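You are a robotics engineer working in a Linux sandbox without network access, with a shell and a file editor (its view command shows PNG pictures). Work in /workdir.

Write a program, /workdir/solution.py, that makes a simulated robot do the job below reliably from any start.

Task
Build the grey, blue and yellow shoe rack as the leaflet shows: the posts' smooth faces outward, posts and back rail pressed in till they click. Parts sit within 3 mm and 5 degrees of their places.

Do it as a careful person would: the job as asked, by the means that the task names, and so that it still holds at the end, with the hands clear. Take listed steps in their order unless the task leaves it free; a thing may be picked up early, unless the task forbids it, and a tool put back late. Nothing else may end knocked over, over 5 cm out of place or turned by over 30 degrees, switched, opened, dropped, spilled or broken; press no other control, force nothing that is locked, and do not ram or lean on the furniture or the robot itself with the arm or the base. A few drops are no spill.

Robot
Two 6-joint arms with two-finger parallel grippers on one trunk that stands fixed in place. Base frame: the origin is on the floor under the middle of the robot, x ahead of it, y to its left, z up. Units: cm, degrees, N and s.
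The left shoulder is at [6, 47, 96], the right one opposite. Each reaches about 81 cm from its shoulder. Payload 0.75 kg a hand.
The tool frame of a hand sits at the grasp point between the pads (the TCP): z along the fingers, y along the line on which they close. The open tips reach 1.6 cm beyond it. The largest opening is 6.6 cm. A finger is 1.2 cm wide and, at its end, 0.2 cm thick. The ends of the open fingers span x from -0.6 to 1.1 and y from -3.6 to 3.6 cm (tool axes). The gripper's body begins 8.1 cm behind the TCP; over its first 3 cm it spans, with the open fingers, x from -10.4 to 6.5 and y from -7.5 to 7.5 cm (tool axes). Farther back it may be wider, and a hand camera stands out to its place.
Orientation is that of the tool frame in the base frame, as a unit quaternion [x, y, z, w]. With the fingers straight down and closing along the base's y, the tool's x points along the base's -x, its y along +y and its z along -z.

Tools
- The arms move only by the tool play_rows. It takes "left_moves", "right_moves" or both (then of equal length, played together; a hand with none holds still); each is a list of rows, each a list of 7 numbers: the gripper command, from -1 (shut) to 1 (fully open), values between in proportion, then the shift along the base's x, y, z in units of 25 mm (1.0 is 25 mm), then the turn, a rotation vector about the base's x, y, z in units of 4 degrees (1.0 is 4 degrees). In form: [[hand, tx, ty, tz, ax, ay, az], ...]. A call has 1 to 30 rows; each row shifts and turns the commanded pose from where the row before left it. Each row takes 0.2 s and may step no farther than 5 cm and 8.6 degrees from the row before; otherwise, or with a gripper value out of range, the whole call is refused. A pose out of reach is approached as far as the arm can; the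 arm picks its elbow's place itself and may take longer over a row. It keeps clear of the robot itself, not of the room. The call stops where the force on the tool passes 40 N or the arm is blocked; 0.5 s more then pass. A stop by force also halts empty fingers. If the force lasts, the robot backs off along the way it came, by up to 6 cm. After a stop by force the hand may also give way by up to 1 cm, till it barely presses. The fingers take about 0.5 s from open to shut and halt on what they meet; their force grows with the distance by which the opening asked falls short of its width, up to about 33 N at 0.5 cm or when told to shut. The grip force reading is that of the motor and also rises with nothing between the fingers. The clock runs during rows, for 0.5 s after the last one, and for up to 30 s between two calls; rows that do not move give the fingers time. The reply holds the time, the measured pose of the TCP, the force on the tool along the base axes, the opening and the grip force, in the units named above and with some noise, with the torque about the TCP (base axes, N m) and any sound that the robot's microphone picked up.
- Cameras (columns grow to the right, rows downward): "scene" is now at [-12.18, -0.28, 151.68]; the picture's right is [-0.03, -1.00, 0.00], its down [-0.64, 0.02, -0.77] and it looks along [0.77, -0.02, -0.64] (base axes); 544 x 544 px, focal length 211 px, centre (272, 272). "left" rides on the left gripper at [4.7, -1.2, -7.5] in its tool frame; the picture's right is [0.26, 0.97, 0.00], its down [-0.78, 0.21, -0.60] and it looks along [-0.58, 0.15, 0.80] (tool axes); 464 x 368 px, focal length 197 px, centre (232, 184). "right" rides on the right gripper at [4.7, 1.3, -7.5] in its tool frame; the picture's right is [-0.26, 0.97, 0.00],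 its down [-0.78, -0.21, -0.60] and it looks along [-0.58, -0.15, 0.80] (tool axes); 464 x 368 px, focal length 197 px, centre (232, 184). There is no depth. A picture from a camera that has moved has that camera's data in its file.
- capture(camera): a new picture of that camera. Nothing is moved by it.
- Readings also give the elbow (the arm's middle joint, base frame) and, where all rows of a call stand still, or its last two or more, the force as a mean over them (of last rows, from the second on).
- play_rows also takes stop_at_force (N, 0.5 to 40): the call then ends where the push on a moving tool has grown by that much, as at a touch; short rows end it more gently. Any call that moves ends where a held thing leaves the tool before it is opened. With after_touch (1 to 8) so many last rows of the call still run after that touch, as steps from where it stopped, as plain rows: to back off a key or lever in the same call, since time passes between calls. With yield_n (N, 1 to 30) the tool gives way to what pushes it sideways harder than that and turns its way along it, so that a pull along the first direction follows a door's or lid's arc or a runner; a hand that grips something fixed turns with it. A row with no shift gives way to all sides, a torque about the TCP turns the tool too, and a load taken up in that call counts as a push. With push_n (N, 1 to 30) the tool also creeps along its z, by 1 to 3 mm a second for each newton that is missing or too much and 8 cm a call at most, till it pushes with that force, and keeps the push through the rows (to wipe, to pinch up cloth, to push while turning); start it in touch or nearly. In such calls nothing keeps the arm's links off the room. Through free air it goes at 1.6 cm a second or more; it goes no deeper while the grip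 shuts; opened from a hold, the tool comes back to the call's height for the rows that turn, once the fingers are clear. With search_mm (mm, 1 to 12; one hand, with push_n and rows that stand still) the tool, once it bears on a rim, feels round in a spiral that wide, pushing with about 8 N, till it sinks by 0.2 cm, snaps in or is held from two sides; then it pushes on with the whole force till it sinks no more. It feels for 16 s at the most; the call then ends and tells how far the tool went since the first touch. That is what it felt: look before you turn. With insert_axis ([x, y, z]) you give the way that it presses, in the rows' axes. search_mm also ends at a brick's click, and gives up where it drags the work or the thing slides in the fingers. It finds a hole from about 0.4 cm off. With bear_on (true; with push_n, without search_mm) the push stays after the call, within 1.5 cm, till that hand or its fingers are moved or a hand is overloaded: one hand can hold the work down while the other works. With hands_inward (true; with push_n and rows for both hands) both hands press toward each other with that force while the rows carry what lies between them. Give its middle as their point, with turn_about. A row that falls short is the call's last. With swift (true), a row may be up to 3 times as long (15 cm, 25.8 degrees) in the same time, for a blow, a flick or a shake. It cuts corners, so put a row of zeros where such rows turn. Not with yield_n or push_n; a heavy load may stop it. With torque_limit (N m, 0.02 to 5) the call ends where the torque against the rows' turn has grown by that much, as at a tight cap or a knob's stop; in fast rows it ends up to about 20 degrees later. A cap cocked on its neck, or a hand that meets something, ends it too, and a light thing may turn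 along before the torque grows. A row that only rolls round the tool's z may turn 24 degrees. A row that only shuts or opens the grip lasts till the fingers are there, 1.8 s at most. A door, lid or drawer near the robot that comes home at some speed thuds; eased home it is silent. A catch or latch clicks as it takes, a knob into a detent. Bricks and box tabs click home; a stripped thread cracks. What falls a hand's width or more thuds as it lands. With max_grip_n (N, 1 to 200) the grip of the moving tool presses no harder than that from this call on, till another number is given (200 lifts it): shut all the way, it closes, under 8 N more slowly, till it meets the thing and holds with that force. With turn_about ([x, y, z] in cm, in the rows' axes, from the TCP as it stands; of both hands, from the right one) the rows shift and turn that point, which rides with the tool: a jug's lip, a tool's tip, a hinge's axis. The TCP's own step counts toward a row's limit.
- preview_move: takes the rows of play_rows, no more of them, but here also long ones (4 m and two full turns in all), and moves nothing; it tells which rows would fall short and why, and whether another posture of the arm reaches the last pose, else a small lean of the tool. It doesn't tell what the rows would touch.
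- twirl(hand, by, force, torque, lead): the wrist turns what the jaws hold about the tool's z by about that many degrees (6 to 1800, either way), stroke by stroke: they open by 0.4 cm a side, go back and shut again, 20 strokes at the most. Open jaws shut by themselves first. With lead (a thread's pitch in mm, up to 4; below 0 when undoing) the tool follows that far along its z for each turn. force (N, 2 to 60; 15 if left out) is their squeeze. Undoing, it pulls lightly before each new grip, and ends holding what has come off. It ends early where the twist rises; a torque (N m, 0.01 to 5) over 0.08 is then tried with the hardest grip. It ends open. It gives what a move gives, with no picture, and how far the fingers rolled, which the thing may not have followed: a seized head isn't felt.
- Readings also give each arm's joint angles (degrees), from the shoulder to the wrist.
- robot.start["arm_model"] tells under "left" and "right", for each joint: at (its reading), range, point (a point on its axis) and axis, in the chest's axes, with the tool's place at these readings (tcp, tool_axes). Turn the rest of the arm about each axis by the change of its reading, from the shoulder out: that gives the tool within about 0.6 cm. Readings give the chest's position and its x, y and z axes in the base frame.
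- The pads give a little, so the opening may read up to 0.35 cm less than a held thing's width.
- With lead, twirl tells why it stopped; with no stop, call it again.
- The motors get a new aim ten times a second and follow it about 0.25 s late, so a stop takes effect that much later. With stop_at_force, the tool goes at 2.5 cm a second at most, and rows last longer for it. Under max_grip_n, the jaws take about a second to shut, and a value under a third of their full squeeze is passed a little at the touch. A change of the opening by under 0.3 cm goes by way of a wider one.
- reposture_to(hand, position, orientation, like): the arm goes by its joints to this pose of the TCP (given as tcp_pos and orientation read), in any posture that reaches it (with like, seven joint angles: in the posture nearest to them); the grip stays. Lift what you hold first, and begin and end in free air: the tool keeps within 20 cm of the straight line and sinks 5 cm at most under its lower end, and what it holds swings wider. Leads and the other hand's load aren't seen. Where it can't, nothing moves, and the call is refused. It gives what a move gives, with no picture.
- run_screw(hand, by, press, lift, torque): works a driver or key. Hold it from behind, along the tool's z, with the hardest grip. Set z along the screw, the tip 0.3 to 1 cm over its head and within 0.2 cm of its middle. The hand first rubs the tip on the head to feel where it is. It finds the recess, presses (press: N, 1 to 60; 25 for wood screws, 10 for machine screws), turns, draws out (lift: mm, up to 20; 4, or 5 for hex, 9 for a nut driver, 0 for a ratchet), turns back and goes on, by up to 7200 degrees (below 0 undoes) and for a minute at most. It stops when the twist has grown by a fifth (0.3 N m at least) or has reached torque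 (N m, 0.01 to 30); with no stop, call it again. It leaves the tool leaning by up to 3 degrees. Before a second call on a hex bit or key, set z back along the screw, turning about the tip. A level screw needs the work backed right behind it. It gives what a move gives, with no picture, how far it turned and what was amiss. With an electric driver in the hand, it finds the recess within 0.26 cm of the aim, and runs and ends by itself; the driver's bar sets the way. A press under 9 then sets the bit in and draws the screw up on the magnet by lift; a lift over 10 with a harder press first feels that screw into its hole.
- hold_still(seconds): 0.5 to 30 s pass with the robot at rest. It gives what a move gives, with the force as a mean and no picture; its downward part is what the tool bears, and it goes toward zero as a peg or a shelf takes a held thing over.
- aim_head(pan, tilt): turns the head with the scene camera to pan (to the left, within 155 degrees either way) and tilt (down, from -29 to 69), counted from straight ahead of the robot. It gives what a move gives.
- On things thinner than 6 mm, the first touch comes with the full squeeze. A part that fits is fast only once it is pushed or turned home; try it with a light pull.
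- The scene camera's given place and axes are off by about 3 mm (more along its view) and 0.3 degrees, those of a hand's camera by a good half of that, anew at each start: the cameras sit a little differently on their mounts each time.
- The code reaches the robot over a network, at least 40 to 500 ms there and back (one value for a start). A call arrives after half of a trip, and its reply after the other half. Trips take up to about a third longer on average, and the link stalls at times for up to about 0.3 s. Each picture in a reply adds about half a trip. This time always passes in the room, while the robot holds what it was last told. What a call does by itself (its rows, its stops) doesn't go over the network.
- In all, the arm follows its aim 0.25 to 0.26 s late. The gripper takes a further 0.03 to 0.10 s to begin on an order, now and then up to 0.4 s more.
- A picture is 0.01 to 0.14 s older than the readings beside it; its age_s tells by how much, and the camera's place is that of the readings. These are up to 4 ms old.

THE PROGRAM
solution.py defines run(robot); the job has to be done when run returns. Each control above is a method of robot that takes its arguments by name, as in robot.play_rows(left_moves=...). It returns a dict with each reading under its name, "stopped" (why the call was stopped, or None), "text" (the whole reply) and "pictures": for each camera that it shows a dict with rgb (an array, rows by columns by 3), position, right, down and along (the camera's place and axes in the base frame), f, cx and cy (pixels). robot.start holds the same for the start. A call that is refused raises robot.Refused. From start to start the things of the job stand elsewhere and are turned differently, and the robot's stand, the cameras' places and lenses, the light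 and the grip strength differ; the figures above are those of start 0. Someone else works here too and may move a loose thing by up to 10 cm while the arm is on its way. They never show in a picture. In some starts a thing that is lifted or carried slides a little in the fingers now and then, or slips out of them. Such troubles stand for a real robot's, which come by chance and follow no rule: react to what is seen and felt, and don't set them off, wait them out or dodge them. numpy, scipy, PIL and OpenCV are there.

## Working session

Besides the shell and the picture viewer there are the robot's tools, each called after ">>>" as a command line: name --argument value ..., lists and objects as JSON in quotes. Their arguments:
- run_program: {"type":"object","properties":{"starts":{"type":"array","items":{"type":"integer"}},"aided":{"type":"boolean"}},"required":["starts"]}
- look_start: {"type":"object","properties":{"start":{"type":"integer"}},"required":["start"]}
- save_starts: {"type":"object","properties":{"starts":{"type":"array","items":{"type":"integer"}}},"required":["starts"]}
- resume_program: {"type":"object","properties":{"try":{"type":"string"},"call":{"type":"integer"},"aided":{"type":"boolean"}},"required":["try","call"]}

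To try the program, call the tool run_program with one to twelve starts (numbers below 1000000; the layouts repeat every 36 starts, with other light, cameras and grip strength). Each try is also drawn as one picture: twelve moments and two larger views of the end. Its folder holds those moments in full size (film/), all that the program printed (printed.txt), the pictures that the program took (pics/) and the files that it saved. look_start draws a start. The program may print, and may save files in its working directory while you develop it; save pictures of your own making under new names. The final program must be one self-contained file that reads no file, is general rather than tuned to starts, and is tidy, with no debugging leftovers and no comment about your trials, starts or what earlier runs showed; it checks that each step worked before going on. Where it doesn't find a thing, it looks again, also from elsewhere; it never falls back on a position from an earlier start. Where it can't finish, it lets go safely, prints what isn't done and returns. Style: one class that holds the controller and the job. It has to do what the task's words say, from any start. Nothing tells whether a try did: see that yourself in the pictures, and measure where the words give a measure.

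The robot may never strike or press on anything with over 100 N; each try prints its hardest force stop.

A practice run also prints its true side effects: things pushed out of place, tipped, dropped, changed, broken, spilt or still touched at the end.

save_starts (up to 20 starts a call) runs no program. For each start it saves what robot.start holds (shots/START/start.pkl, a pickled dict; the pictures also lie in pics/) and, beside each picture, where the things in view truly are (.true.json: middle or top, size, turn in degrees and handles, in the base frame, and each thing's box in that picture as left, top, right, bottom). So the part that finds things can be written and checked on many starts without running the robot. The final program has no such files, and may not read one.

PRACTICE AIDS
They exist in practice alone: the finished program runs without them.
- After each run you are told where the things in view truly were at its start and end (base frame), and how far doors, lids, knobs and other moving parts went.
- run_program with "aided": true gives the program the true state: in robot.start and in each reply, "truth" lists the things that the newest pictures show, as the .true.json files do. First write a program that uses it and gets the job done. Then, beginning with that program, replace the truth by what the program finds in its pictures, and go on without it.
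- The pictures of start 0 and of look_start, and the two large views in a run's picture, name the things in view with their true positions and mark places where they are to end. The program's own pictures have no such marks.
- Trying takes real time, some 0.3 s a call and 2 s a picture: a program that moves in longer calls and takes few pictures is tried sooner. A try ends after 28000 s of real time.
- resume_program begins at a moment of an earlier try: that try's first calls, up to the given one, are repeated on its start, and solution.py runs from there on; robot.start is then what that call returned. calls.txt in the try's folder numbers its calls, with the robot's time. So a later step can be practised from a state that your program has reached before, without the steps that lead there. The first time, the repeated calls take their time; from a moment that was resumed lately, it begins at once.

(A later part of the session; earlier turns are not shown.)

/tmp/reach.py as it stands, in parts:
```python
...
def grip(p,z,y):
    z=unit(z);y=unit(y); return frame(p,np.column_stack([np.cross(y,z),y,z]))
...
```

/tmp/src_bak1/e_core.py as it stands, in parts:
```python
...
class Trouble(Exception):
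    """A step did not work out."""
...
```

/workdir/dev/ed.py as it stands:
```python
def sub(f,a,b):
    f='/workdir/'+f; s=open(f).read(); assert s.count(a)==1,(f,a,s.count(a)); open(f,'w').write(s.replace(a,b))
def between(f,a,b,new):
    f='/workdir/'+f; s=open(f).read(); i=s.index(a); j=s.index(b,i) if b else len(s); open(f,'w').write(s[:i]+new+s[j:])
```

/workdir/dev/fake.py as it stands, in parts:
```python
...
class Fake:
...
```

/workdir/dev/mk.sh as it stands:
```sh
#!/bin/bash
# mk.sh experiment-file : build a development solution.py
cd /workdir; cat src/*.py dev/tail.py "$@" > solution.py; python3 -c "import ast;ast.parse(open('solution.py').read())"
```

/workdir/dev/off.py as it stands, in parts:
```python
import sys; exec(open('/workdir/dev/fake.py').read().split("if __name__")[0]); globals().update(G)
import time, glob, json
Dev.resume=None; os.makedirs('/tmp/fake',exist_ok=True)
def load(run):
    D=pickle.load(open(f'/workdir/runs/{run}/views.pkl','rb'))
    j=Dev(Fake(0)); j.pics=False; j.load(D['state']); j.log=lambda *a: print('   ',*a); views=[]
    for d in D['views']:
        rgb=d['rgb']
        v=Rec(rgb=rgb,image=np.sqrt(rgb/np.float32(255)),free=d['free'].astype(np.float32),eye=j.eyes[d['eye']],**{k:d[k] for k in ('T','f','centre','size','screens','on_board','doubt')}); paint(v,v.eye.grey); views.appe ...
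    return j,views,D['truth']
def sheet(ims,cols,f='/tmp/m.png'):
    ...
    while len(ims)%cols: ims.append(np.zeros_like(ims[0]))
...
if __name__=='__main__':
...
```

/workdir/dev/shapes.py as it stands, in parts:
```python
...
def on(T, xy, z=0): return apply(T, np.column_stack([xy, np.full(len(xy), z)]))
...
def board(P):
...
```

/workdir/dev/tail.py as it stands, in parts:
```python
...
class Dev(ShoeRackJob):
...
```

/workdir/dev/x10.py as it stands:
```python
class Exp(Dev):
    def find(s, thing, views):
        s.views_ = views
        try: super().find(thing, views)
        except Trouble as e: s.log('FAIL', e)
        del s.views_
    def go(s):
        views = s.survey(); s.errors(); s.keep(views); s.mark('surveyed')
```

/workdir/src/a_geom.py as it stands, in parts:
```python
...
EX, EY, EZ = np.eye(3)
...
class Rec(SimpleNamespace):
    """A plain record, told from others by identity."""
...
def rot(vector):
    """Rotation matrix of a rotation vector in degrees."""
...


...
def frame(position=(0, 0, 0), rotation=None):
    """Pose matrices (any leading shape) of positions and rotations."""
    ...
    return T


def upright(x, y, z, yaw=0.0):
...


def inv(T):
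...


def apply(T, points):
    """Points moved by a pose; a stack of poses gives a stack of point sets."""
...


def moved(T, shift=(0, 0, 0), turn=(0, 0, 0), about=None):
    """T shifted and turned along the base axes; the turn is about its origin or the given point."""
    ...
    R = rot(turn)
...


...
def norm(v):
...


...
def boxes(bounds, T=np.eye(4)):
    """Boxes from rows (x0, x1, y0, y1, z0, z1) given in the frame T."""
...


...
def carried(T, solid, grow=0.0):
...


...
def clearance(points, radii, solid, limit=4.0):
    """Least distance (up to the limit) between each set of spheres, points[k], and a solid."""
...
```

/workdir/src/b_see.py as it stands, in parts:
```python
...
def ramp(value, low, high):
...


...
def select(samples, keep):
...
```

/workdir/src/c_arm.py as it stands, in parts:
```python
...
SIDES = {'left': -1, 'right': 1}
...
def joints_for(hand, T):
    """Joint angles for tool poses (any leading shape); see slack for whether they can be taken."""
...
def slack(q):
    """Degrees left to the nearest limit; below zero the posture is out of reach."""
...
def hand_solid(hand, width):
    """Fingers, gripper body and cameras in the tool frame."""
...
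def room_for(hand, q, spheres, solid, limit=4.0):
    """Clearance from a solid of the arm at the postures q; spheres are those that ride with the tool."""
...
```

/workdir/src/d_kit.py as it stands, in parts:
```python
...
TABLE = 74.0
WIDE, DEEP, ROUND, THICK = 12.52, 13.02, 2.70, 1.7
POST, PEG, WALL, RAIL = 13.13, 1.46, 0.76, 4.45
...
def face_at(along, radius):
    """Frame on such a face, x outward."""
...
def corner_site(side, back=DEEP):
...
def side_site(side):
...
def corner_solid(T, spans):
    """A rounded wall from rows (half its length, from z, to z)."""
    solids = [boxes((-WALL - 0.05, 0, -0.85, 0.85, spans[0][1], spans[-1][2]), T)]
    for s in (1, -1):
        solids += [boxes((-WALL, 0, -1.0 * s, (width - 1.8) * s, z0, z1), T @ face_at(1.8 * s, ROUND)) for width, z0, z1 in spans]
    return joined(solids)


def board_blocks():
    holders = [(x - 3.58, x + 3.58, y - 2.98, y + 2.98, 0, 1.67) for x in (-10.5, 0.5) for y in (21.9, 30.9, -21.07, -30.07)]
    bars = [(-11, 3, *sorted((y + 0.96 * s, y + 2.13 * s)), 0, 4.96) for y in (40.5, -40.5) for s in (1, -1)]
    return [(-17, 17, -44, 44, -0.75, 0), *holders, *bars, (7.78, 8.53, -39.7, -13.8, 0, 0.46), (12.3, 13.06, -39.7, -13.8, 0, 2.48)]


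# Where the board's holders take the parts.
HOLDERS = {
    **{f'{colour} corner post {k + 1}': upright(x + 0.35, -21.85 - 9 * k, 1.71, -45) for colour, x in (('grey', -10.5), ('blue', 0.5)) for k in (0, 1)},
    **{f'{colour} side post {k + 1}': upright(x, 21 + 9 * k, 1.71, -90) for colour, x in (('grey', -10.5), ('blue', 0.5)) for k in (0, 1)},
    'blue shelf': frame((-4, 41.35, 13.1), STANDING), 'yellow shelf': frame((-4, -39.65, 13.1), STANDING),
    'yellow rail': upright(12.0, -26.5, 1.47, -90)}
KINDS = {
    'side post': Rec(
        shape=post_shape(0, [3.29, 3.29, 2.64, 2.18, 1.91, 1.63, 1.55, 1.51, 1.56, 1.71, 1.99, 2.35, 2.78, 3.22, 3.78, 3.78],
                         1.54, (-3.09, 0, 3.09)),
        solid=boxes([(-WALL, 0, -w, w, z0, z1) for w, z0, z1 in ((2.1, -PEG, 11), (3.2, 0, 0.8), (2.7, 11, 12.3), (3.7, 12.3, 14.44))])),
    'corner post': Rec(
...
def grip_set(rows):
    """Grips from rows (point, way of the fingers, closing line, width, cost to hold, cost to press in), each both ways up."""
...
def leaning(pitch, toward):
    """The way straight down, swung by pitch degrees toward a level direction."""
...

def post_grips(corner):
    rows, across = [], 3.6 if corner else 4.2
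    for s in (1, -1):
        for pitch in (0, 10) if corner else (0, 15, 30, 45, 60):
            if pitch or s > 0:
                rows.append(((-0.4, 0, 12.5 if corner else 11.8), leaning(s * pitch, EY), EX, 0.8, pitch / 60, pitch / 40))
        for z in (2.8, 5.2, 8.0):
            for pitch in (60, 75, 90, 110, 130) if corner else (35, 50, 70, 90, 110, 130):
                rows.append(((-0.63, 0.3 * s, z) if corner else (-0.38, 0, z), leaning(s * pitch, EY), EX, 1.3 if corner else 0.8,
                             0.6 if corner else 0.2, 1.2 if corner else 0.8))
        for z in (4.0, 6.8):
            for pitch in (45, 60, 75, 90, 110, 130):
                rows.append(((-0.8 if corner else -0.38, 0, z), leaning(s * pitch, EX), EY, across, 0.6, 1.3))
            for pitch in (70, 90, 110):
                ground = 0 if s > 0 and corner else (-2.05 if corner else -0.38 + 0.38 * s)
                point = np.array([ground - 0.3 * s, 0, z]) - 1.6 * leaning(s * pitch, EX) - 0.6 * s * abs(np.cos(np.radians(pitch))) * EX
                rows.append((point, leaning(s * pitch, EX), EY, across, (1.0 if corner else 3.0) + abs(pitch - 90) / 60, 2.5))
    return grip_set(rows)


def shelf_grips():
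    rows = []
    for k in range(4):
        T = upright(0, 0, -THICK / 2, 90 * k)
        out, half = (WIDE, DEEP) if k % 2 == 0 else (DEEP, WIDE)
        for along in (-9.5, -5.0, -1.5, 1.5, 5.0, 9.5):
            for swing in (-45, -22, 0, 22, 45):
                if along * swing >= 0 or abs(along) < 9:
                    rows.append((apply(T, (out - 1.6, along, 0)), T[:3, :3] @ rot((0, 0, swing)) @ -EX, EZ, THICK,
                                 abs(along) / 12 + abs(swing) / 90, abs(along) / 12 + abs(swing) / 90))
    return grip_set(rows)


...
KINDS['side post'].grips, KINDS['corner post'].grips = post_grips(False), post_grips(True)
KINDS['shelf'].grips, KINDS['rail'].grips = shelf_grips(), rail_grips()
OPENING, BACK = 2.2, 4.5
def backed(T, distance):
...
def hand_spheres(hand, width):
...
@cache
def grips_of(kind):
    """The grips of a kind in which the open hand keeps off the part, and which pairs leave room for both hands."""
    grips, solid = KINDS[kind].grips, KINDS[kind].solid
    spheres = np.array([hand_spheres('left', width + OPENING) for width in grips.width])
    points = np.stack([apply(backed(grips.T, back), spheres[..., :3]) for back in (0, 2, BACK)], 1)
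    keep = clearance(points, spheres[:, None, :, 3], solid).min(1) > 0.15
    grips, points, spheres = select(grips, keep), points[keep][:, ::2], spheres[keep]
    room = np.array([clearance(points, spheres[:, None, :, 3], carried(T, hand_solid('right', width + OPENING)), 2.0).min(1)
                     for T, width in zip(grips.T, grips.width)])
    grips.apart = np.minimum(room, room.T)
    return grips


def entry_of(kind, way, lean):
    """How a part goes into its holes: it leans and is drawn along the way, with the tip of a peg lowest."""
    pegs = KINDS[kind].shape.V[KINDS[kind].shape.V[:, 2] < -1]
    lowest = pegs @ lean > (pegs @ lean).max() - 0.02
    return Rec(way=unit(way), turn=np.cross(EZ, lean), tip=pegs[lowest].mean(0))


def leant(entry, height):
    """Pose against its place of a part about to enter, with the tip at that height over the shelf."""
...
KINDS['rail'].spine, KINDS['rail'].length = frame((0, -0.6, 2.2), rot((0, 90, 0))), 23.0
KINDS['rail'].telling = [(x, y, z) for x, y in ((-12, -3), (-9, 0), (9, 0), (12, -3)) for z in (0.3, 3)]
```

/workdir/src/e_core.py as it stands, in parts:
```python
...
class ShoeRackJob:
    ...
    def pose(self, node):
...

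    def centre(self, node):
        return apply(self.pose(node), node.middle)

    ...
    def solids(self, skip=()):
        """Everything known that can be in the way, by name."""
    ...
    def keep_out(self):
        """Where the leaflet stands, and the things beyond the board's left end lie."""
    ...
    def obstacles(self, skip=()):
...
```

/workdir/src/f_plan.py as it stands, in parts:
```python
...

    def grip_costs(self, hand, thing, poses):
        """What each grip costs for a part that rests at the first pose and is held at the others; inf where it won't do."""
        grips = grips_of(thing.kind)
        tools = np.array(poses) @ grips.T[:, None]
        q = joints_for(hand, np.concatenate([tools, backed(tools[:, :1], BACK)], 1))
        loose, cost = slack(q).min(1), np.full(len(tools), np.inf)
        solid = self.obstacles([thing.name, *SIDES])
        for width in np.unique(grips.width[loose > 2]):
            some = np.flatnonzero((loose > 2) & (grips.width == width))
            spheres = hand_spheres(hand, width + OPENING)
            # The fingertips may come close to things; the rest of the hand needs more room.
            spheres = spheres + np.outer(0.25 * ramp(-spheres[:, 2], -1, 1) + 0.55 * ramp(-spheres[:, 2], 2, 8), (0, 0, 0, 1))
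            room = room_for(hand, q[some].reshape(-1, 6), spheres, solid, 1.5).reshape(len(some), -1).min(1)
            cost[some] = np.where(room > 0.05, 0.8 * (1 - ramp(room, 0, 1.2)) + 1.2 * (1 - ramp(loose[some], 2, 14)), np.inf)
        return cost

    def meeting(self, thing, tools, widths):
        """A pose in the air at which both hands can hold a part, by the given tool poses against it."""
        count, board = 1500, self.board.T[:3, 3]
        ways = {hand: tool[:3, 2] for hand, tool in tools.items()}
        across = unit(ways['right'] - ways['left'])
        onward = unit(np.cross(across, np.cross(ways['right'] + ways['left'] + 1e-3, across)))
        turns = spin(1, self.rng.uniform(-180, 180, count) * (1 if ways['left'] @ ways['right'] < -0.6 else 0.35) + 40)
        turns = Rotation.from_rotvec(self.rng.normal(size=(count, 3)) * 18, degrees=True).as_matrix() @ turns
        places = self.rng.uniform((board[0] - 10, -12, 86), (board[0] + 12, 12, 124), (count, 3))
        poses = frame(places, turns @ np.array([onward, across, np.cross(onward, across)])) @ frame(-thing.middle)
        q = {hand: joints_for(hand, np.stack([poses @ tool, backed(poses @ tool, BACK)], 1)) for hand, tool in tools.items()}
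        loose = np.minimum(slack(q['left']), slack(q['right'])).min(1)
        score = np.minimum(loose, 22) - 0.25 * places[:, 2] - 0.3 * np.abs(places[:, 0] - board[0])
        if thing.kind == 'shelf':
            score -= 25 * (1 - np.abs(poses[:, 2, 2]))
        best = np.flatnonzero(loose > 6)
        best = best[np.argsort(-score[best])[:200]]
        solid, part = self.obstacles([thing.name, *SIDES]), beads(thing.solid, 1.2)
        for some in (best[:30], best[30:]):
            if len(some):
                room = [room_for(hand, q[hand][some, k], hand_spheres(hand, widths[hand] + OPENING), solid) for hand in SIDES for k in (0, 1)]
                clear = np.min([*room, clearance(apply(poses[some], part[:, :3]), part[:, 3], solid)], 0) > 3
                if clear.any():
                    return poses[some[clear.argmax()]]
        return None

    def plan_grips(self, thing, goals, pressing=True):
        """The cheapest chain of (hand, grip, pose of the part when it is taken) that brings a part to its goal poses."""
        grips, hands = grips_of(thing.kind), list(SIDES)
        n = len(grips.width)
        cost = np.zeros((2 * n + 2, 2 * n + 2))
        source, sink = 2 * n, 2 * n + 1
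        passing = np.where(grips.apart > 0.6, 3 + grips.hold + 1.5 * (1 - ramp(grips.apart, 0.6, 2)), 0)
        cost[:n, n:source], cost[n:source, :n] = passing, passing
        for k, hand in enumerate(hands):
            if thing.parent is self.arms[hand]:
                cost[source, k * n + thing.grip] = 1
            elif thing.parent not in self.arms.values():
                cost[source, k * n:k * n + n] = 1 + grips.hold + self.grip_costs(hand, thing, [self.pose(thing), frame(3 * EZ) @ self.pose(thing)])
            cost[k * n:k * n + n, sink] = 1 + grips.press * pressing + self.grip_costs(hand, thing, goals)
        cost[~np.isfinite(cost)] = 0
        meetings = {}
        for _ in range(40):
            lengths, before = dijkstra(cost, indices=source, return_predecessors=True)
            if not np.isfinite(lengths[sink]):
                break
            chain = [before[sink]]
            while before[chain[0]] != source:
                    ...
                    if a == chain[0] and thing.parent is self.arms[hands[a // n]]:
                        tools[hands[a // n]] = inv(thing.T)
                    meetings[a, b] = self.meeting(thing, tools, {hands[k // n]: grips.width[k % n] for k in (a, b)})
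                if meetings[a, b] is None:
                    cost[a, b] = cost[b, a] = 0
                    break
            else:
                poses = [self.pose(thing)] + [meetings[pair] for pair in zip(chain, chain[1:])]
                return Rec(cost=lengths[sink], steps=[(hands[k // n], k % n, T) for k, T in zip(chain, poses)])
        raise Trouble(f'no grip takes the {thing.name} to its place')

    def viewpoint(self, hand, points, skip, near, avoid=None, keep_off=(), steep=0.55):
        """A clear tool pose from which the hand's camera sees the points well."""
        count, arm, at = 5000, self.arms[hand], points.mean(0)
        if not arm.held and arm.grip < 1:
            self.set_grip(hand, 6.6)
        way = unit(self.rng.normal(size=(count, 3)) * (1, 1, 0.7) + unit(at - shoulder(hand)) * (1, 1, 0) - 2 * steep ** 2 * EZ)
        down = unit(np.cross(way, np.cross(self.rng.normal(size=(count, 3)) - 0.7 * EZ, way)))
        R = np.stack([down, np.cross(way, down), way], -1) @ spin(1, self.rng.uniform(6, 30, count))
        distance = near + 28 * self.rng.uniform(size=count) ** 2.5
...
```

```bash
cd /workdir && cat > dev/plan.py <<'E'
exec(open('/workdir/dev/off.py').read().split("if __name__=='__main__':\n    t_")[0])
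def show(j,th,plan):
    g=grips_of(th.kind); return '%.1f '%plan.cost+' > '.join('%s(%.0f,%.0f,%.0f|%s w%.0f)'%(h[0],*g.T[i][:3,3],' '.join('%.1f'%v for v in g.T[i][:3,2]),g.width[i]) for h,i,T in plan.steps)
def state(run):
    j=Dev(Fake(0)); j.pics=False; j.load(pickle.load(open(f'/workdir/runs/{run}/views.pkl','rb'))['state']); j.log=lambda *a: 0; return j
def holders(bx,by):
    j=state('026_start5'); j.board.T=upright(bx,by,74.9)
    for n,T in HOLDERS.items(): j.things[n].T=T
    return j
def goals_for(th,T): return [T,T@leant(KINDS[th.kind].entries[0],.5)] if th.kind!='shelf' else [T,frame(3*EZ)@T]
def sim(j,tag,verbose=False,dx=-4,dy=3,yaw=90):
    W=j.board.T; j.base.T=upright(dx,np.clip(-W[1,3],-dy,dy),1.7,yaw); S=j.pose(j.base); out=[]
    def do(names,sites):
        names=list(names); sites=list(sites)
        while names:
            best=None
            for nm in names:
                for i,T in enumerate(sites):
                    try: p=j.plan_grips(j.things[nm],goals_for(j.things[nm],T))
                    except Trouble: continue
                    if best is None or p.cost<best[0].cost: best=p,nm,i
            if best is None:
                nm,i=names[0],0; th=j.things[nm]; pick=min(j.grip_costs(h,th,[j.pose(th)]).min() for h in SIDES); put=min(j.grip_costs(h,th,goals_for(th,sites[0])).min() for h in SIDES)
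                out.append(' -%s%s'%('p' if pick>99 else '-','g' if put>99 else '-')); verbose and print(' ',nm,'none')
            else: p,nm,i=best; out.append('%4.1f'%p.cost); verbose and print(' ',nm,(inv(W)@sites[i])[:2,3].round(),show(j,j.things[nm],p))
            j.things[nm].T=inv(W)@sites.pop(i); names.remove(nm)
    for c,nx in (('grey','blue'),('blue','yellow')):
        do([f'{c} corner post {i}' for i in (1,2)],[S@corner_site(s) for s in (1,-1)])
        do([f'{c} side post {i}' for i in (1,2)],[S@side_site(s) for s in (1,-1)])
        S=S@frame((0,0,14.83)); do([nx+' shelf'],[S]); out.append('|')
    do(['yellow rail'],[S@frame((0,DEEP,0))])
    print(tag,W[:2,3].round(0),' '.join(out),flush=True)
if __name__=='__main__':
    t_=time.time(); exec(sys.argv[1]); print('%.1f s'%(time.time()-t_))
E
export OMP_NUM_THREADS=1; (python3 dev/plan.py "
for n in (0,5,11,19,21,22,25,26,29,32): sim(state('026_start%d'%n),n)" > /tmp/o1 2>&1 & python3 dev/plan.py "
for b in ((44,5),(50,0),(56,-12),(56,10)):
  for yaw in (90,-90,0,180): sim(holders(*b),yaw,yaw=yaw)" > /tmp/o2 2>&1; wait; cat /tmp/o1 /tmp/o2)
```

```text
0 [53. -2.]  2.0  -p-  3.3 14.5  5.9 |  6.8  -p-  6.9  9.5  5.4 |  9.7
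5 [45.  3.]  2.0 12.3  2.1 14.7 10.2 |  2.8  7.1  3.7 10.8  5.4 |  -p-
11 [51. 10.]  -p-  -p-  2.4  --g  6.8 |  6.8  7.5  3.6 11.5  5.4 |  -p-
19 [50. -7.]  2.0  -p-  9.4 13.8  6.3 |  2.6  -p-  6.9  9.6  5.4 |  -p-
21 [46. -2.]  2.0  5.8  2.2 13.7  5.9 |  2.7  -p-  3.8  7.7  5.4 |  -p-
22 [ 48. -12.]  2.0  -p-  8.2 10.3  5.4 |  9.6  -p-  6.9 10.4  5.4 |  -p-
25 [53. -6.]  7.8  -p-  8.4  9.7  5.4 |  8.8  -p-  6.9 10.3  5.4 |  -p-
26 [53. -6.]  -p-  -p-  8.2  9.7  5.4 |  -p-  -p-  6.9 10.1  5.4 |  -p-
29 [48. -1.]  2.0  -p-  2.6 13.7  6.4 |  4.3  -p-  6.9  4.0  5.4 | 10.1
32 [53. -4.]  2.0  -p-  3.8 14.1  6.2 |  6.8 11.5  6.9  9.5  5.4 |  -p-
10.8 s
90 [44.  5.]  2.0 12.3  2.0 14.6 10.2 |  3.1  6.8  2.6 10.8  5.4 | 11.9
-90 [44.  5.]  3.4 12.8  2.0 10.4  --g |  9.5  --g  2.0  3.9  2.3 |  --g
0 [44.  5.]  4.3 12.3  3.1 13.9  9.7 |  6.8  9.5  3.3  6.0  2.2 |  7.5
180 [44.  5.]  2.0  3.4  2.0  9.5  3.6 |  3.0  --g  2.6  3.9  5.4 |  3.7
90 [50.  0.]  2.0  6.5  2.6 13.7  7.1 |  6.8  6.9  7.6  4.0  5.4 | 13.4
-90 [50.  0.]  --g  --g  2.0  7.1  --g | 10.5 15.1  2.6  6.0  2.2 |  --g
0 [50.  0.]  6.5  --g  3.3 14.9  7.5 |  6.9 15.0  6.0  6.6  2.2 |  9.4
180 [50.  0.]  2.0  --g  2.6 10.5  4.2 |  7.0 10.5  3.3  4.9  5.5 |  4.9
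90 [ 56. -12.]  2.0 11.4 12.7  --g  5.4 |  3.0  7.6  7.1 11.7  5.4 |  -p-
-90 [ 56. -12.]  --g  --g  5.0  7.3  2.7 |  9.2 10.4  6.2  8.7  2.2 |  -pg
0 [ 56. -12.] 11.4  --g  5.8 13.9  5.4 |  7.7  9.1  6.0 15.7  2.2 |  -pg
180 [ 56. -12.]  2.0  --g  3.0  --g  5.4 |  3.1 10.4  3.0  --g  6.7 |  -p-
90 [56. 10.]  7.3  9.1  2.6  --g  5.9 |  7.4  -p-  9.2  --g  5.4 |  -p-
-90 [56. 10.]  --g  --g  2.0  4.2  2.2 |  7.5  -p-  4.3  3.9  3.1 |  -pg
0 [56. 10.]  7.2  --g  3.9  --g  6.9 |  7.4  -p-  6.0  --g  2.2 |  -p-
180 [56. 10.]  9.2  --g  2.6 10.5  5.9 |  7.4  -p-  3.2  5.3  5.4 |  -pg
14.8 s
```

```bash
cd /workdir && python3 - <<'E'
exec(open('/workdir/dev/ed.py').read())
between('src/d_kit.py',"def post_grips(","def shelf_grips(",'''def side_post_grips():
    rows = [((-0.4, 0, 11.8), -EZ, EX, 0.8, 0, 0)]
    for s in (1, -1):
        rows += [((-0.4, 0, 11.8), leaning(s * pitch, EY), EX, 0.8, pitch / 60, pitch / 40) for pitch in (15, 30, 45)]
        rows += [((-0.4, 1.6 * s, 12.2), leaning(-s * pitch, EY), EX, 0.8, 0.2 + pitch / 90, 0.3 + pitch / 60) for pitch in (20, 40, 55, 70, 90)]
        for z in (2.8, 5.2, 8.0):
            rows += [((-0.38, 0, z), leaning(s * pitch, EY), EX, 0.8, 0.2, 0.8) for pitch in (35, 50, 70, 90, 110, 130)]
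        for z in (4.0, 6.8):
            rows += [((-0.38, 0, z), leaning(s * pitch, EX), EY, 3.2, 0.9, 1.6) for pitch in (45, 60, 75, 90, 110, 130)]
            for pitch in (65, 90, 115):
                way = leaning(s * pitch, EX)
                rows.append(((-0.38 + 0.2 * s, 0, z) - (1.6 + 0.6 * abs(way[2])) * way, way, EY, 3.2, 3.0, 5))
    return grip_set(rows)


def corner_post_grips():
    rows = [((-0.4, 0, 12.5), leaning(pitch, EY), EX, 0.8, abs(pitch) / 60, abs(pitch) / 40) for pitch in (-10, 0, 10)]
    for s in (1, -1):
        for z in (2.8, 5.2, 8.0):
            rows += [((-0.63, 0.3 * s, z), leaning(s * pitch, EY), EX, 1.3, 0.6, 1.2) for pitch in (60, 75, 90, 110, 130)]
        # The wall near one edge, and the flat wings at the head.
        for along, z, pitches, width, hold in ((1.0, 3.0, (50, 70, 90, 110, 130), 1.0, 1.2), (1.0, 9.0, (50, 70, 90, 110, 130), 1.0, 1.2),
                                               (2.9, 12.5, (0, 25, 50, 70, 90, 115), 0.8, 1.4)):
            face = face_at(along * s, ROUND)
            for pitch in pitches:
                way = leaning(-s * pitch, face[:3, 1])
                rows.append((apply(face, (-0.45, 0, z)) - 0.7 * way, way, face[:3, 0], width, hold, hold + 1.6))
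        for z in (3.2, 6.0, 8.8):
            rows += [((-0.8, 0, z), leaning(s * pitch, EX), EY, 3.6, 0.6, 1.3) for pitch in (45, 60, 75, 90, 110, 130)]
            for pitch in (50, 70, 90, 110, 130):
                way = leaning(s * pitch, EX)
                rows.append(((-0.3 if s > 0 else -1.75, 0, z) - 1.6 * way - 0.6 * s * abs(way[2]) * EX, way, EY, 3.6, 1.0 + abs(pitch - 90) / 60, 2.5))
    return grip_set(rows)


''')
between('src/d_kit.py',"    return grip_set(rows)\n\n\nKINDS['side post'].grips","KINDS['shelf'].grips",'''    for s in (1, -1):
        # The turned-in ends, and the wall from edge to edge.
        for pitch in (-60, -40, -20, 0, 20, 40, 60, 90, 115, 180):
            way = leaning(pitch, EY)
            rows.append(((s * (WIDE - WALL / 2), -2.75, RAIL / 2) - (0.5 + 0.6 * abs(way[2])) * way, way, EX, 0.8, 1.6, 9))
        for x in (-6.5, 0, 6.5):
            for pitch in (-35, 0, 35):
                way = rot((0, 0, pitch)) @ (s * EY)
                rows.append(((x, -0.25 if s > 0 else -1.6, RAIL / 2) - (1.6 + 0.6 * abs(way[0])) * way, way, EZ, RAIL, 3.0 if s > 0 else 1.4, 9))
    return grip_set(rows)


KINDS['side post'].grips, KINDS['corner post'].grips = side_post_grips(), corner_post_grips()
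''')
between('src/d_kit.py',"@cache\ndef grips_of(","def entry_of(",'''def opening_for(width):
    return min(round(width + OPENING, 1), 6.6)


@cache
def grips_of(kind):
    """The grips of a kind in which the open hand keeps off the part, and which pairs leave room for both hands.
    A loose part may also be met at a slant round its long axis; it then rolls straight as the fingers shut."""
    grips, solid = KINDS[kind].grips, KINDS[kind].solid
    spheres = np.array([hand_spheres('left', opening_for(width)) for width in grips.width])
    swept = lambda tools: np.stack([apply(backed(tools, back), spheres[..., :3]) for back in (0, 2, BACK)], 1)
    keep = clearance(swept(grips.T), spheres[:, None, :, 3], solid).min(1) > 0.15
    grips, spheres = select(grips, keep), spheres[keep]
    points = swept(grips.T)[:, ::2]
    room = np.array([clearance(points, spheres[:, None, :, 3], carried(T, hand_solid('right', opening_for(width))), 2.0).min(1)
                     for T, width in zip(grips.T, grips.width)])
    grips.apart, picks = np.minimum(room, room.T), []
    axis = EX if kind == 'rail' else EZ
    for slant in (0,) if kind == 'shelf' else (0, -12, 12, -24, 24, -35, 35):
        tools = np.array([moved(T, turn=slant * axis, about=apply(T, 0.8 * EZ)) for T in grips.T])
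        clear = clearance(swept(tools), spheres[:, None, :, 3], solid).min(1) > 0.12
        picks += [(k, tools[k], grips.width[k], (slant / 24) ** 2) for k in np.flatnonzero(clear & ((np.abs(grips.T[:, :3, 1] @ axis) < 0.5) | (slant == 0)))]
    grips.picks = Rec(**dict(zip(('grip', 'T', 'width', 'cost'), map(np.array, zip(*picks)))))
    return grips


''')
f='src/f_plan.py'
sub(f,'''    def grip_costs(self, hand, thing, poses):''','''    def grip_costs(self, hand, thing, poses, grips=None):''')
sub(f,'''        grips = grips_of(thing.kind)
        tools = np.array''','''        grips = grips or grips_of(thing.kind)
        tools = np.array''')
sub(f,"hand_spheres(hand, width + OPENING)","hand_spheres(hand, opening_for(width))")
sub(f,"hand_spheres(hand, widths[hand] + OPENING)","hand_spheres(hand, opening_for(widths[hand]))")
sub(f,'''                cost[source, k * n:k * n + n] = 1 + grips.hold + self.grip_costs(hand, thing, [self.pose(thing), frame(3 * EZ) @ self.pose(thing)])
''','''                picking, approach[hand] = self.pick_costs(hand, thing)
                cost[source, k * n:k * n + n] = 1 + picking
''')
sub(f,"        source, sink = 2 * n, 2 * n + 1\n","        source, sink, approach = 2 * n, 2 * n + 1, {}\n")
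sub(f,'''                return Rec(cost=lengths[sink], steps=[(hands[k // n], k % n, T) for k, T in zip(chain, poses)])
''','''                steps = [Rec(hand=hands[k // n], grip=k % n, tool=grips.T[k % n], T=T) for k, T in zip(chain, poses)]
                if approach:
                    steps[0].tool = approach[steps[0].hand][steps[0].grip]
                return Rec(cost=lengths[sink], steps=steps)
''')
sub(f,'''    def meeting(self''','''    def pick_costs(self, hand, thing):
        """For each grip, what it costs to take a resting part with it, and the best tool pose for that."""
        grips, T = grips_of(thing.kind), self.pose(thing)
        each = grips.picks.cost + self.grip_costs(hand, thing, [T, frame(3 * EZ) @ T], grips.picks)
        best = [min(np.flatnonzero(grips.picks.grip == k), key=each.item) for k in range(len(grips.width))]
        return grips.hold + each[best], grips.picks.T[best]

    def meeting(self''')
sub('dev/plan.py',"for h,i,T in plan.steps)","for h,i in [(x.hand,x.grip) for x in plan.steps])")
sub('dev/plan.py',"pick=min(j.grip_costs(h,th,[j.pose(th)]).min() for h in SIDES)","pick=min(j.pick_costs(h,th)[0].min() for h in SIDES)")
E
dev/mk.sh dev/x10.py; export OMP_NUM_THREADS=1; (python3 dev/plan.py "
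for k in KINDS:
  if k!='board': t=time.time(); g=grips_of(k); print(k,len(KINDS[k].grips.width),len(g.width),len(g.picks.width),'%.1f s'%(time.time()-t))
for n in (0,5,11,19,21,22,25,26,29,32): sim(state('026_start%d'%n),n)" > /tmp/o1 2>&1 & python3 dev/plan.py "
for b in ((44,5),(50,0),(56,-12),(56,10)):
  for yaw in (90,): sim(holders(*b),yaw,yaw=yaw)" > /tmp/o2 2>&1; wait; cat /tmp/o1 /tmp/o2)
```

```text
side post 178 160 778 0.9 s
corner post 262 256 1481 2.1 s
shelf 208 168 168 0.5 s
rail 196 132 479 0.5 s
0 [53. -2.]  2.0  -p-  3.3 14.2  5.9 |  6.8  -p-  7.5  9.5  5.4 |  5.1
5 [45.  3.]  2.0  6.4  2.1 12.2 10.2 |  2.8  7.4  3.1  8.7  5.4 |  7.4
11 [51. 10.]  7.1  -p-  2.4  --g  6.8 |  6.8  7.5  3.6 13.8  5.4 |  -p-
19 [50. -7.]  2.0 14.7  3.4 13.4  6.3 |  2.6  -p-  7.5  9.6  5.4 |  6.4
21 [46. -2.]  2.0  5.8  2.2 13.4  5.9 |  2.7  -p-  3.1  8.2  5.4 |  -p-
22 [ 48. -12.]  2.0 11.0  4.4 10.0  5.4 |  6.3  -p-  7.5 10.9  5.4 |  9.7
25 [53. -6.]  7.3  9.7  4.1  9.0  5.4 |  8.5  8.8  7.5 10.3  5.4 | 13.4
26 [53. -6.]  -p-  -p-  3.8  8.8  5.4 |  8.3  -p-  7.5 10.1  5.4 | 10.2
29 [48. -1.]  2.0  -p-  2.6 13.4  6.4 |  4.0  -p-  5.7  8.1  5.4 | 10.1
32 [53. -4.]  2.0  9.2  3.3 12.7  6.2 |  4.4  9.1  7.5  9.5  5.4 |  -p-
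21.5 s
90 [44.  5.]  2.0  6.4  2.0 12.2 10.2 |  3.1  6.8  2.6  9.9  5.4 | 11.8
90 [50.  0.]  2.0  5.9  2.6 10.8  7.1 |  5.8  6.8  8.2  4.6  5.4 | 12.8
90 [ 56. -12.]  2.0  6.4 11.0  --g  5.4 |  3.0  6.7  7.8 12.4  5.4 | 12.4
90 [56. 10.]  6.2  9.1  2.6  --g  5.9 |  7.4  8.2  9.2  --g  5.4 | 15.5
11.4 s
```

```bash
cd /workdir && cat > /tmp/t.py <<'E'
def diag(j,th,grips=None,poses=None):
    P=grips or grips_of(th.kind).picks; out=[]; sol=j.solids([th.name,*SIDES]); sol['table']=boxes([(25,120,-110,110,0,TABLE)]); sol['keep']=j.keep_out()
    for h in SIDES:
        T=(poses[0] if poses else j.pose(th))@P.T; q=joints_for(h,T); sl=np.minimum(slack(q),slack(joints_for(h,backed(T,BACK)))); ok=np.flatnonzero(sl>2)
        if not len(ok): k=sl.argmax(); out.append('%s: slack %.0f q%s'%(h[0],sl.max(),q[k].round())); continue
        R=np.zeros((len(ok),len(sol)))
        for w in np.unique(P.width[ok]):
            m=P.width[ok]==w; sp=hand_spheres(h,opening_for(w)); sp=sp+np.outer(0.25*ramp(-sp[:,2],-1,1)+0.55*ramp(-sp[:,2],2,8),(0,0,0,1))
            for i,so in enumerate(sol.values()): R[m,i]=room_for(h,q[ok[m]],sp,so,1.5)
        k=R.min(1).argmax(); out.append('%s: %d reach, room %.2f %s w%.1f way %s'%(h[0],len(ok),R[k].min(),list(sol)[R[k].argmin()],P.width[ok[k]],T[ok[k],:3,2].round(1)))
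    return ' | '.join(out)
if __name__=='__main__' and 'only' not in dir():
  for n in (0,5,11,19,21,22,25,26,29,32):
    j=state('026_start%d'%n); o=[]
    for th in j.things.values():
        if th.name in HOLDERS and norm(th.T[:3,3]-HOLDERS[th.name][:3,3])>.5:
            c=[j.pick_costs(h,th)[0] for h in SIDES]; m=min(x.min() for x in c); o.append('%s %.1f(%d)'%(th.name[0]+th.name[-1],m,sum(np.isfinite(x).sum() for x in c)))
            if m>99: print('   ',n,th.name,j.centre(th).round(),diag(j,th))
    print(n,*o)
E
OMP_NUM_THREADS=1 python3 dev/plan.py "exec(open('/tmp/t.py').read())"
```

```text
    0 grey corner post 1 [ 45. -16.  76.] l: slack -1 q[55. 69. 49. 66. 22. 11.] | r: 433 reach, room -0.20 board w3.6 way [ 0.3  0.1 -0.9]
0 g1 inf(0) b1 2.8(2) yl 0.2(55)
5 b2 1.6(6) yl 2.0(2)
    11 grey corner post 1 [43.  3. 76.] l: 253 reach, room -0.05 board w3.6 way [-0.  -0.3 -1. ] | r: 140 reach, room -0.07 board w3.6 way [-0.1  0.4 -0.9]
    11 yellow rail [ 73. -21.  76.] l: slack -31 q[ 34.  92.  11.  89. 142.  -6.] | r: 1 reach, room -7.54 table w0.8 way [ 1.  -0.2 -0.2]
11 g1 inf(0) g2 1.9(4) yl inf(0)
    19 blue corner post 2 [ 50. -43.  74.] l: slack -31 q[  69.   94.   11. -124.   44.  -13.] | r: 530 reach, room -0.92 board w1.3 way [ 0.2 -0.4 -0.9]
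19 g2 3.2(2) b2 inf(0) yl 2.7(1)
    21 yellow rail [ 76. -19.  77.] l: slack -31 q[ 44.  79.  11.  13.  63. 149.] | r: slack -1 q[ 16.  68.  54. 162.  11. -74.]
21 g2 2.3(6) b1 1.7(2) yl inf(0)
    22 blue corner post 2 [ 40. -28.  76.] l: slack -18 q[  70.   86.   25. -148.    5. -128.] | r: 675 reach, room -0.01 board w3.6 way [-0.3 -0.1 -0.9]
22 g2 1.9(3) b1 1.6(30) b2 inf(0) yl 1.9(3)
25 g1 1.1(7) g2 1.7(16) b1 2.1(7) b2 1.6(15)
    26 grey corner post 1 [ 73. -36.  75.] l: slack -31 q[  58.   88.   11.  -76.  145. -162.] | r: 67 reach, room -1.59 yellow rail w3.6 way [ 0.6  0.1 -0.8]
    26 grey corner post 2 [ 44. -21.  76.] l: slack -9 q[ 65.  77.  37. -59.   7. 141.] | r: 506 reach, room -0.25 board w3.6 way [-0.3 -0.1 -0.9]
    26 blue corner post 2 [ 64. -55.  75.] l: slack -31 q[ 52.  88.  11.  82. 134. -13.] | r: 222 reach, room -0.04 table w0.8 way [ 0.5  0.2 -0.8]
26 g1 inf(0) g2 inf(0) b1 1.8(14) b2 inf(0)
    29 grey corner post 2 [ 34. -36.  76.] l: slack -31 q[ 56.  90.  11.  78. 116.  17.] | r: 654 reach, room -0.17 board w0.8 way [-0.  -0.2 -1. ]
    29 blue corner post 2 [ 38. -37.  77.] l: slack -31 q[  86.   90.   11.  -82.   96. -131.] | r: 687 reach, room -0.66 board w0.8 way [ 0.4 -0.7 -0.6]
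29 g2 inf(0) b2 inf(0)
    32 yellow rail [ 75. -35.  76.] l: slack -31 q[ 39.  90.  11.  89. 144.  -5.] | r: 4 reach, room -3.67 table w0.8 way [ 0.9 -0.3 -0.4]
32 g2 1.6(12) b2 1.7(20) yl inf(0)
5.1 s
```

```bash
cd /workdir && python3 - <<'E'
exec(open('/workdir/dev/ed.py').read())
f='src/d_kit.py'
sub(f,"((-0.38 + 0.2 * s, 0, z) - (1.6 + 0.6 * abs(way[2])) * way,","((-0.38 + 0.45 * s, 0, z) - (1.6 + 0.6 * abs(way[2])) * way,")
sub(f,"((-0.3 if s > 0 else -1.75, 0, z)","((0.05 if s > 0 else -1.75, 0, z)")
sub(f,"(-60, -40, -20, 0, 20, 40, 60, 90, 115, 180):","(-60, -40, -20, 0, 20, 40, 60, 90, 120, 140, 160, 180):")
sub(f,"((x, -0.25 if s > 0 else -1.6, RAIL / 2)","((x, 0.05 if s > 0 else -1.6, RAIL / 2)")
sub(f,"    for s in (1, -1):\n        # The turned-in","    rows += [((x, -WALL / 2, 4.3), leaning(pitch, EX), EY, 0.8, 1.5, 2 + abs(x) / 3) for x in (-5, 0, 5) for pitch in (-20, 0, 20)]\n    for s in (1, -1):\n        # The turned-in")
sub(f,"(0, -12, 12, -24, 24, -35, 35):","(0, -12, 12, -24, 24, -35, 35) + ((-46, 46, -55, 55) if kind == 'rail' else ()):")
between(f,"    points = swept(grips.T)[:, ::2]","    axis = EX if","""    grips.swept, grips.radii, picks = swept(grips.T)[:, ::2], spheres[:, None, :, 3], []
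    room = np.array([room_beside(grips, T, width) for T, width in zip(grips.T, grips.width)])
    grips.apart = np.minimum(room, room.T)
""")
sub(f,"    axis = EX if kind == 'rail' else EZ\n","    axis = KINDS[kind].spine[:3, 2]\n")
sub(f,"@cache\ndef grips_of(",'''def room_beside(grips, T, width):
    """How far the open hand keeps, in each of the grips, from another hand that holds the part at T."""
    return clearance(grips.swept, grips.radii, carried(T, hand_solid('right', opening_for(width))), 2.0).min(1)


@cache
def grips_of(''')
sub(f,"KINDS['rail'].telling","KINDS['shelf'].spine = np.eye(4)\nKINDS['rail'].telling")
f='src/f_plan.py'
between(f,"    def grip_costs(","    def meeting(",'''    def tool_costs(self, hand, thing, poses, tools, widths, give=0.0):
        """What each tool pose against a part costs if that rests at the first pose and is held at the others; inf where
        it won't do. The fingers may brush against things by give."""
        tools = np.array(poses) @ tools[:, None]
        q = joints_for(hand, np.concatenate([tools, backed(tools[:, :1], BACK)], 1))
        loose, cost = slack(q).min(1), np.full(len(tools), np.inf)
        solid = self.obstacles([thing.name, *SIDES])
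        for width in np.unique(widths[loose > 1]):
            some = np.flatnonzero((loose > 1) & (widths == width))
            spheres = hand_spheres(hand, opening_for(width))
            # The fingertips may come close to things; the rest of the hand needs more room.
            depth = -spheres[:, 2]
            spheres = spheres + np.outer(0.25 * ramp(depth, -1, 1) + (0.55 + give / 2) * ramp(depth, 2, 8) - give, (0, 0, 0, 1))
            room = room_for(hand, q[some].reshape(-1, 6), spheres, solid, 1.5).reshape(len(some), -1).min(1)
            cost[some] = np.where(room > 0.05, 0.8 * (1 - ramp(room, 0, 1.2)) + 1.2 * (1 - ramp(loose[some], 1, 14)), np.inf)
        return cost

    def pick_costs(self, hand, thing, daring):
        """For each grip, what it costs to take a resting part with it, and the best tool pose for that."""
        grips, T = grips_of(thing.kind), self.pose(thing)
        picks = grips.picks
        # The fingertips may touch what the part lies on.
        poses = [frame(0.45 * EZ) @ T, frame(3 * EZ) @ T]
        if daring:
            picks = select(picks, np.isfinite(self.tool_costs(hand, thing, poses, picks.T, picks.width, 1.6)))
            shifts = [(along, back) for along in (0, -1.2, 1.2) for back in (0, 0.45)]
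            tools = np.concatenate([frame(along * KINDS[thing.kind].spine[:3, 2]) @ backed(picks.T, back) for along, back in shifts])
            extra = np.concatenate([picks.cost + 0.3 * abs(along) + 2 * back for along, back in shifts])
            picks = Rec(grip=np.tile(picks.grip, len(shifts)), width=np.tile(picks.width, len(shifts)), T=tools, cost=extra)
        each = picks.cost + self.tool_costs(hand, thing, poses, picks.T, picks.width, 0.35 * max(daring - 1, 0))
        cost, tools = np.full(len(grips.width), np.inf), grips.T.copy()
        for k in np.argsort(-each):
            cost[picks.grip[k]], tools[picks.grip[k]] = each[k], picks.T[k]
        return grips.hold + cost, tools

''')
between(f,"    def plan_grips(","    def viewpoint(",'''    def chain_of_grips(self, thing, goals, daring):
        """The cheapest chain of grips, from hand to hand, that brings a part to its goal poses; None if there is none."""
        grips, hands = grips_of(thing.kind), list(SIDES)
        n = len(grips.width)
        cost = np.zeros((2 * n + 2, 2 * n + 2))
        source, sink, tools = 2 * n, 2 * n + 1, np.concatenate([grips.T, grips.T])
        passing = lambda room: np.where(room > 0.6, 3 + grips.hold + 1.5 * (1 - ramp(room, 0.6, 2)), 0)
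        cost[:n, n:source] = cost[n:source, :n] = passing(grips.apart)
        first = tools.copy()
        for k, hand in enumerate(hands):
            own, others = slice(k * n, k * n + n), slice(n - k * n, 2 * n - k * n)
            if self.arms[hand].held is thing:
                held = k * n + thing.grip
                tools[held] = first[held] = inv(thing.T)
                cost[source, held], cost[held, others] = 1, passing(room_beside(grips, tools[held], grips.width[thing.grip]))
            elif not self.holder(thing):
                cost[source, own], first[own] = self.pick_costs(hand, thing, daring)
            cost[own, sink] = 1 + grips.press + self.tool_costs(hand, thing, goals, tools[own], grips.width)
        cost[~np.isfinite(cost)] = 0
        cost[source] += cost[source] > 0
        meetings = {}
        for _ in range(40):
            lengths, before = dijkstra(cost, indices=source, return_predecessors=True)
            if not np.isfinite(lengths[sink]):
                break
            chain = [before[sink]]
            while before[chain[0]] != source:
                chain.insert(0, before[chain[0]])
            for a, b in zip(chain, chain[1:]):
                if (a, b) not in meetings:
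                    meetings[a, b] = self.meeting(thing, {hands[k // n]: tools[k] for k in (a, b)}, {hands[k // n]: grips.width[k % n] for k in (a, b)})
                if meetings[a, b] is None:
                    cost[a, b] = cost[b, a] = 0
                    break
            else:
                poses = [self.pose(thing)] + [meetings[pair] for pair in zip(chain, chain[1:])]
                steps = [Rec(hand=hands[k // n], grip=k % n, tool=(first if k == chain[0] else tools)[k], T=T) for k, T in zip(chain, poses)]
                return Rec(cost=lengths[sink] + 3 * daring, steps=steps)
        return None

    def plan_grips(self, thing, goals, most=3):
        for daring in range(1 if self.holder(thing) else most + 1):
            plan = self.chain_of_grips(thing, goals, daring)
            if plan:
                return plan
        raise Trouble(f'no grip takes the {thing.name} to its place')

''')
sub('src/d_kit.py',"rows += [((-0.4, 1.6 * s, 12.2)","rows += [((-0.4, 1.6 * s, 12.2)")
sub('src/d_kit.py',"grips.picks = Rec(","grips.picks = Rec(")
sub('src/e_core.py',"    def centre(self",'''    def holder(self, thing):
        """The hand that holds a thing, if any."""
        return next((hand for hand, arm in self.arms.items() if arm.held is thing), None)

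    def centre(self''')
s=open('/workdir/dev/plan.py').read()
s=s.replace("j.pick_costs(h,th)[0]","j.pick_costs(h,th,3)[0]").replace("j.grip_costs(h,th,goals_for(th,sites[0]))","j.tool_costs(h,th,goals_for(th,sites[0]),grips_of(th.kind).T,grips_of(th.kind).width)")
open('/workdir/dev/plan.py','w').write(s)
s=open('/tmp/t.py').read()
s=s.replace("c=[j.pick_costs(h,th)[0] for h in SIDES]; m=min(x.min() for x in c); o.append('%s %.1f(%d)'%(th.name[0]+th.name[-1],m,","""
            for d in range(4):
                c=[j.pick_costs(h,th,d)[0] for h in SIDES]; m=min(x.min() for x in c)
                if m<99: break
            o.append('%s d%d %.1f(%d)'%(th.name[0]+th.name[-1],d,m,""")
s+='''
  for b in ((51,10),(56,-12),(56,10)):
    j=holders(*b); W=j.board.T; j.base.T=upright(-4,np.clip(-W[1,3],-3,3),1.7,90); S=j.pose(j.base)
    for k,sd in ((1,1),(2,-1)): j.things['grey corner post %d'%k].T=inv(W)@S@corner_site(sd)
    th=j.things['grey side post 1']
    for sd in (1,-1): G=S@side_site(sd); print(b,G[:2,3].round(),diag(j,th,grips_of('side post'),[G]),[min(j.tool_costs(h,th,[G,G@leant(e,.5)],grips_of('side post').T,grips_of('side post').width).min() for h in SIDES).round(1) for e in KINDS['side post'].entries])
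'''
open('/tmp/t.py','w').write(s)
E
dev/mk.sh dev/x10.py; OMP_NUM_THREADS=1 python3 dev/plan.py "exec(open('/tmp/t.py').read())"
```

```text
0 g1 d1 2.5(8) b1 d0 2.3(3) yl d0 0.2(84)
5 b2 d0 1.6(7) yl d0 2.0(2)
    11 yellow rail [ 73. -21.  76.] l: slack -31 q[ 34.  92.  11.  89. 142.  -6.] | r: 8 reach, room -2.41 table w4.5 way [ 0.7  0.5 -0.6]
11 g1 d0 1.9(13) g2 d0 2.1(5) yl d3 inf(0)
    19 blue corner post 2 [ 50. -43.  74.] l: slack -31 q[  69.   94.   11. -124.   44.  -13.] | r: 527 reach, room -0.92 board w1.3 way [ 0.2 -0.4 -0.9]
19 g2 d0 2.9(2) b2 d3 inf(0) yl d0 2.6(8)
    21 yellow rail [ 76. -19.  77.] l: slack -31 q[ 44.  79.  11.  13.  63. 149.] | r: slack -1 q[ 16.  68.  54. 162.  11. -74.]
21 g2 d0 2.3(5) b1 d0 1.3(8) yl d3 inf(0)
22 g2 d0 1.6(4) b1 d0 1.3(32) b2 d0 2.3(1) yl d0 1.8(3)
25 g1 d0 1.1(10) g2 d0 1.4(27) b1 d0 1.8(7) b2 d0 1.5(19)
    26 grey corner post 1 [ 73. -36.  75.] l: slack -31 q[  58.   88.   11.  -76.  145. -162.] | r: 67 reach, room -1.84 table w3.6 way [ 0.6  0.1 -0.8]
26 g1 d3 inf(0) g2 d0 4.2(2) b1 d0 1.3(18) b2 d0 2.9(3)
29 g2 d0 2.0(2) b2 d3 3.3(3)
    32 yellow rail [ 75. -35.  76.] l: slack -31 q[ 39.  90.  11.  89. 144.  -5.] | r: 14 reach, room -1.82 table w4.5 way [ 0.6 -0.2 -0.8]
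32 g2 d0 1.6(11) b2 d0 1.6(27) yl d3 inf(0)
(51, 10) [53. 20.] l: 60 reach, room 1.50 board w0.8 way [ 0.  0. -1.] | r: slack -31 q[55. 70. 11.  0. 99. 55.] [np.float64(0.0), np.float64(0.0)]
(51, 10) [53. -6.] l: 2 reach, room 1.50 board w3.2 way [-0.  -0.9 -0.4] | r: 48 reach, room 0.88 blue corner post 1 w0.8 way [ 0.6 -0.  -0.8] [np.float64(1.1), np.float64(0.2)]Traceback (most recent call last):
  File "/workdir/dev/plan.py", line 34, in <module>
    t_=time.time(); exec(sys.argv[1]); print('%.1f s'%(time.time()-t_))
                    ~~~~^^^^^^^^^^^^^
  File "<string>", line 1, in <module>
  File "<string>", line 26, in <module>
  File "/workdir/dev/plan.py", line 7, in holders
    j=state('026_start5'); j.board.T=upright(bx,by,74.9)
  File "/workdir/dev/plan.py", line 5, in state
    j=Dev(Fake(0)); j.pics=False; j.load(pickle.load(open(f'/workdir/runs/{run}/views.pkl','rb'))['state']); j.log=lambda *a: 0; return j
          ~~~~^^^
  File "<string>", line 10, in __init__
IndexError: only integers, slices (`:`), ellipsis (`...`), numpy.newaxis (`None`) and integer or boolean arrays are valid indices
```

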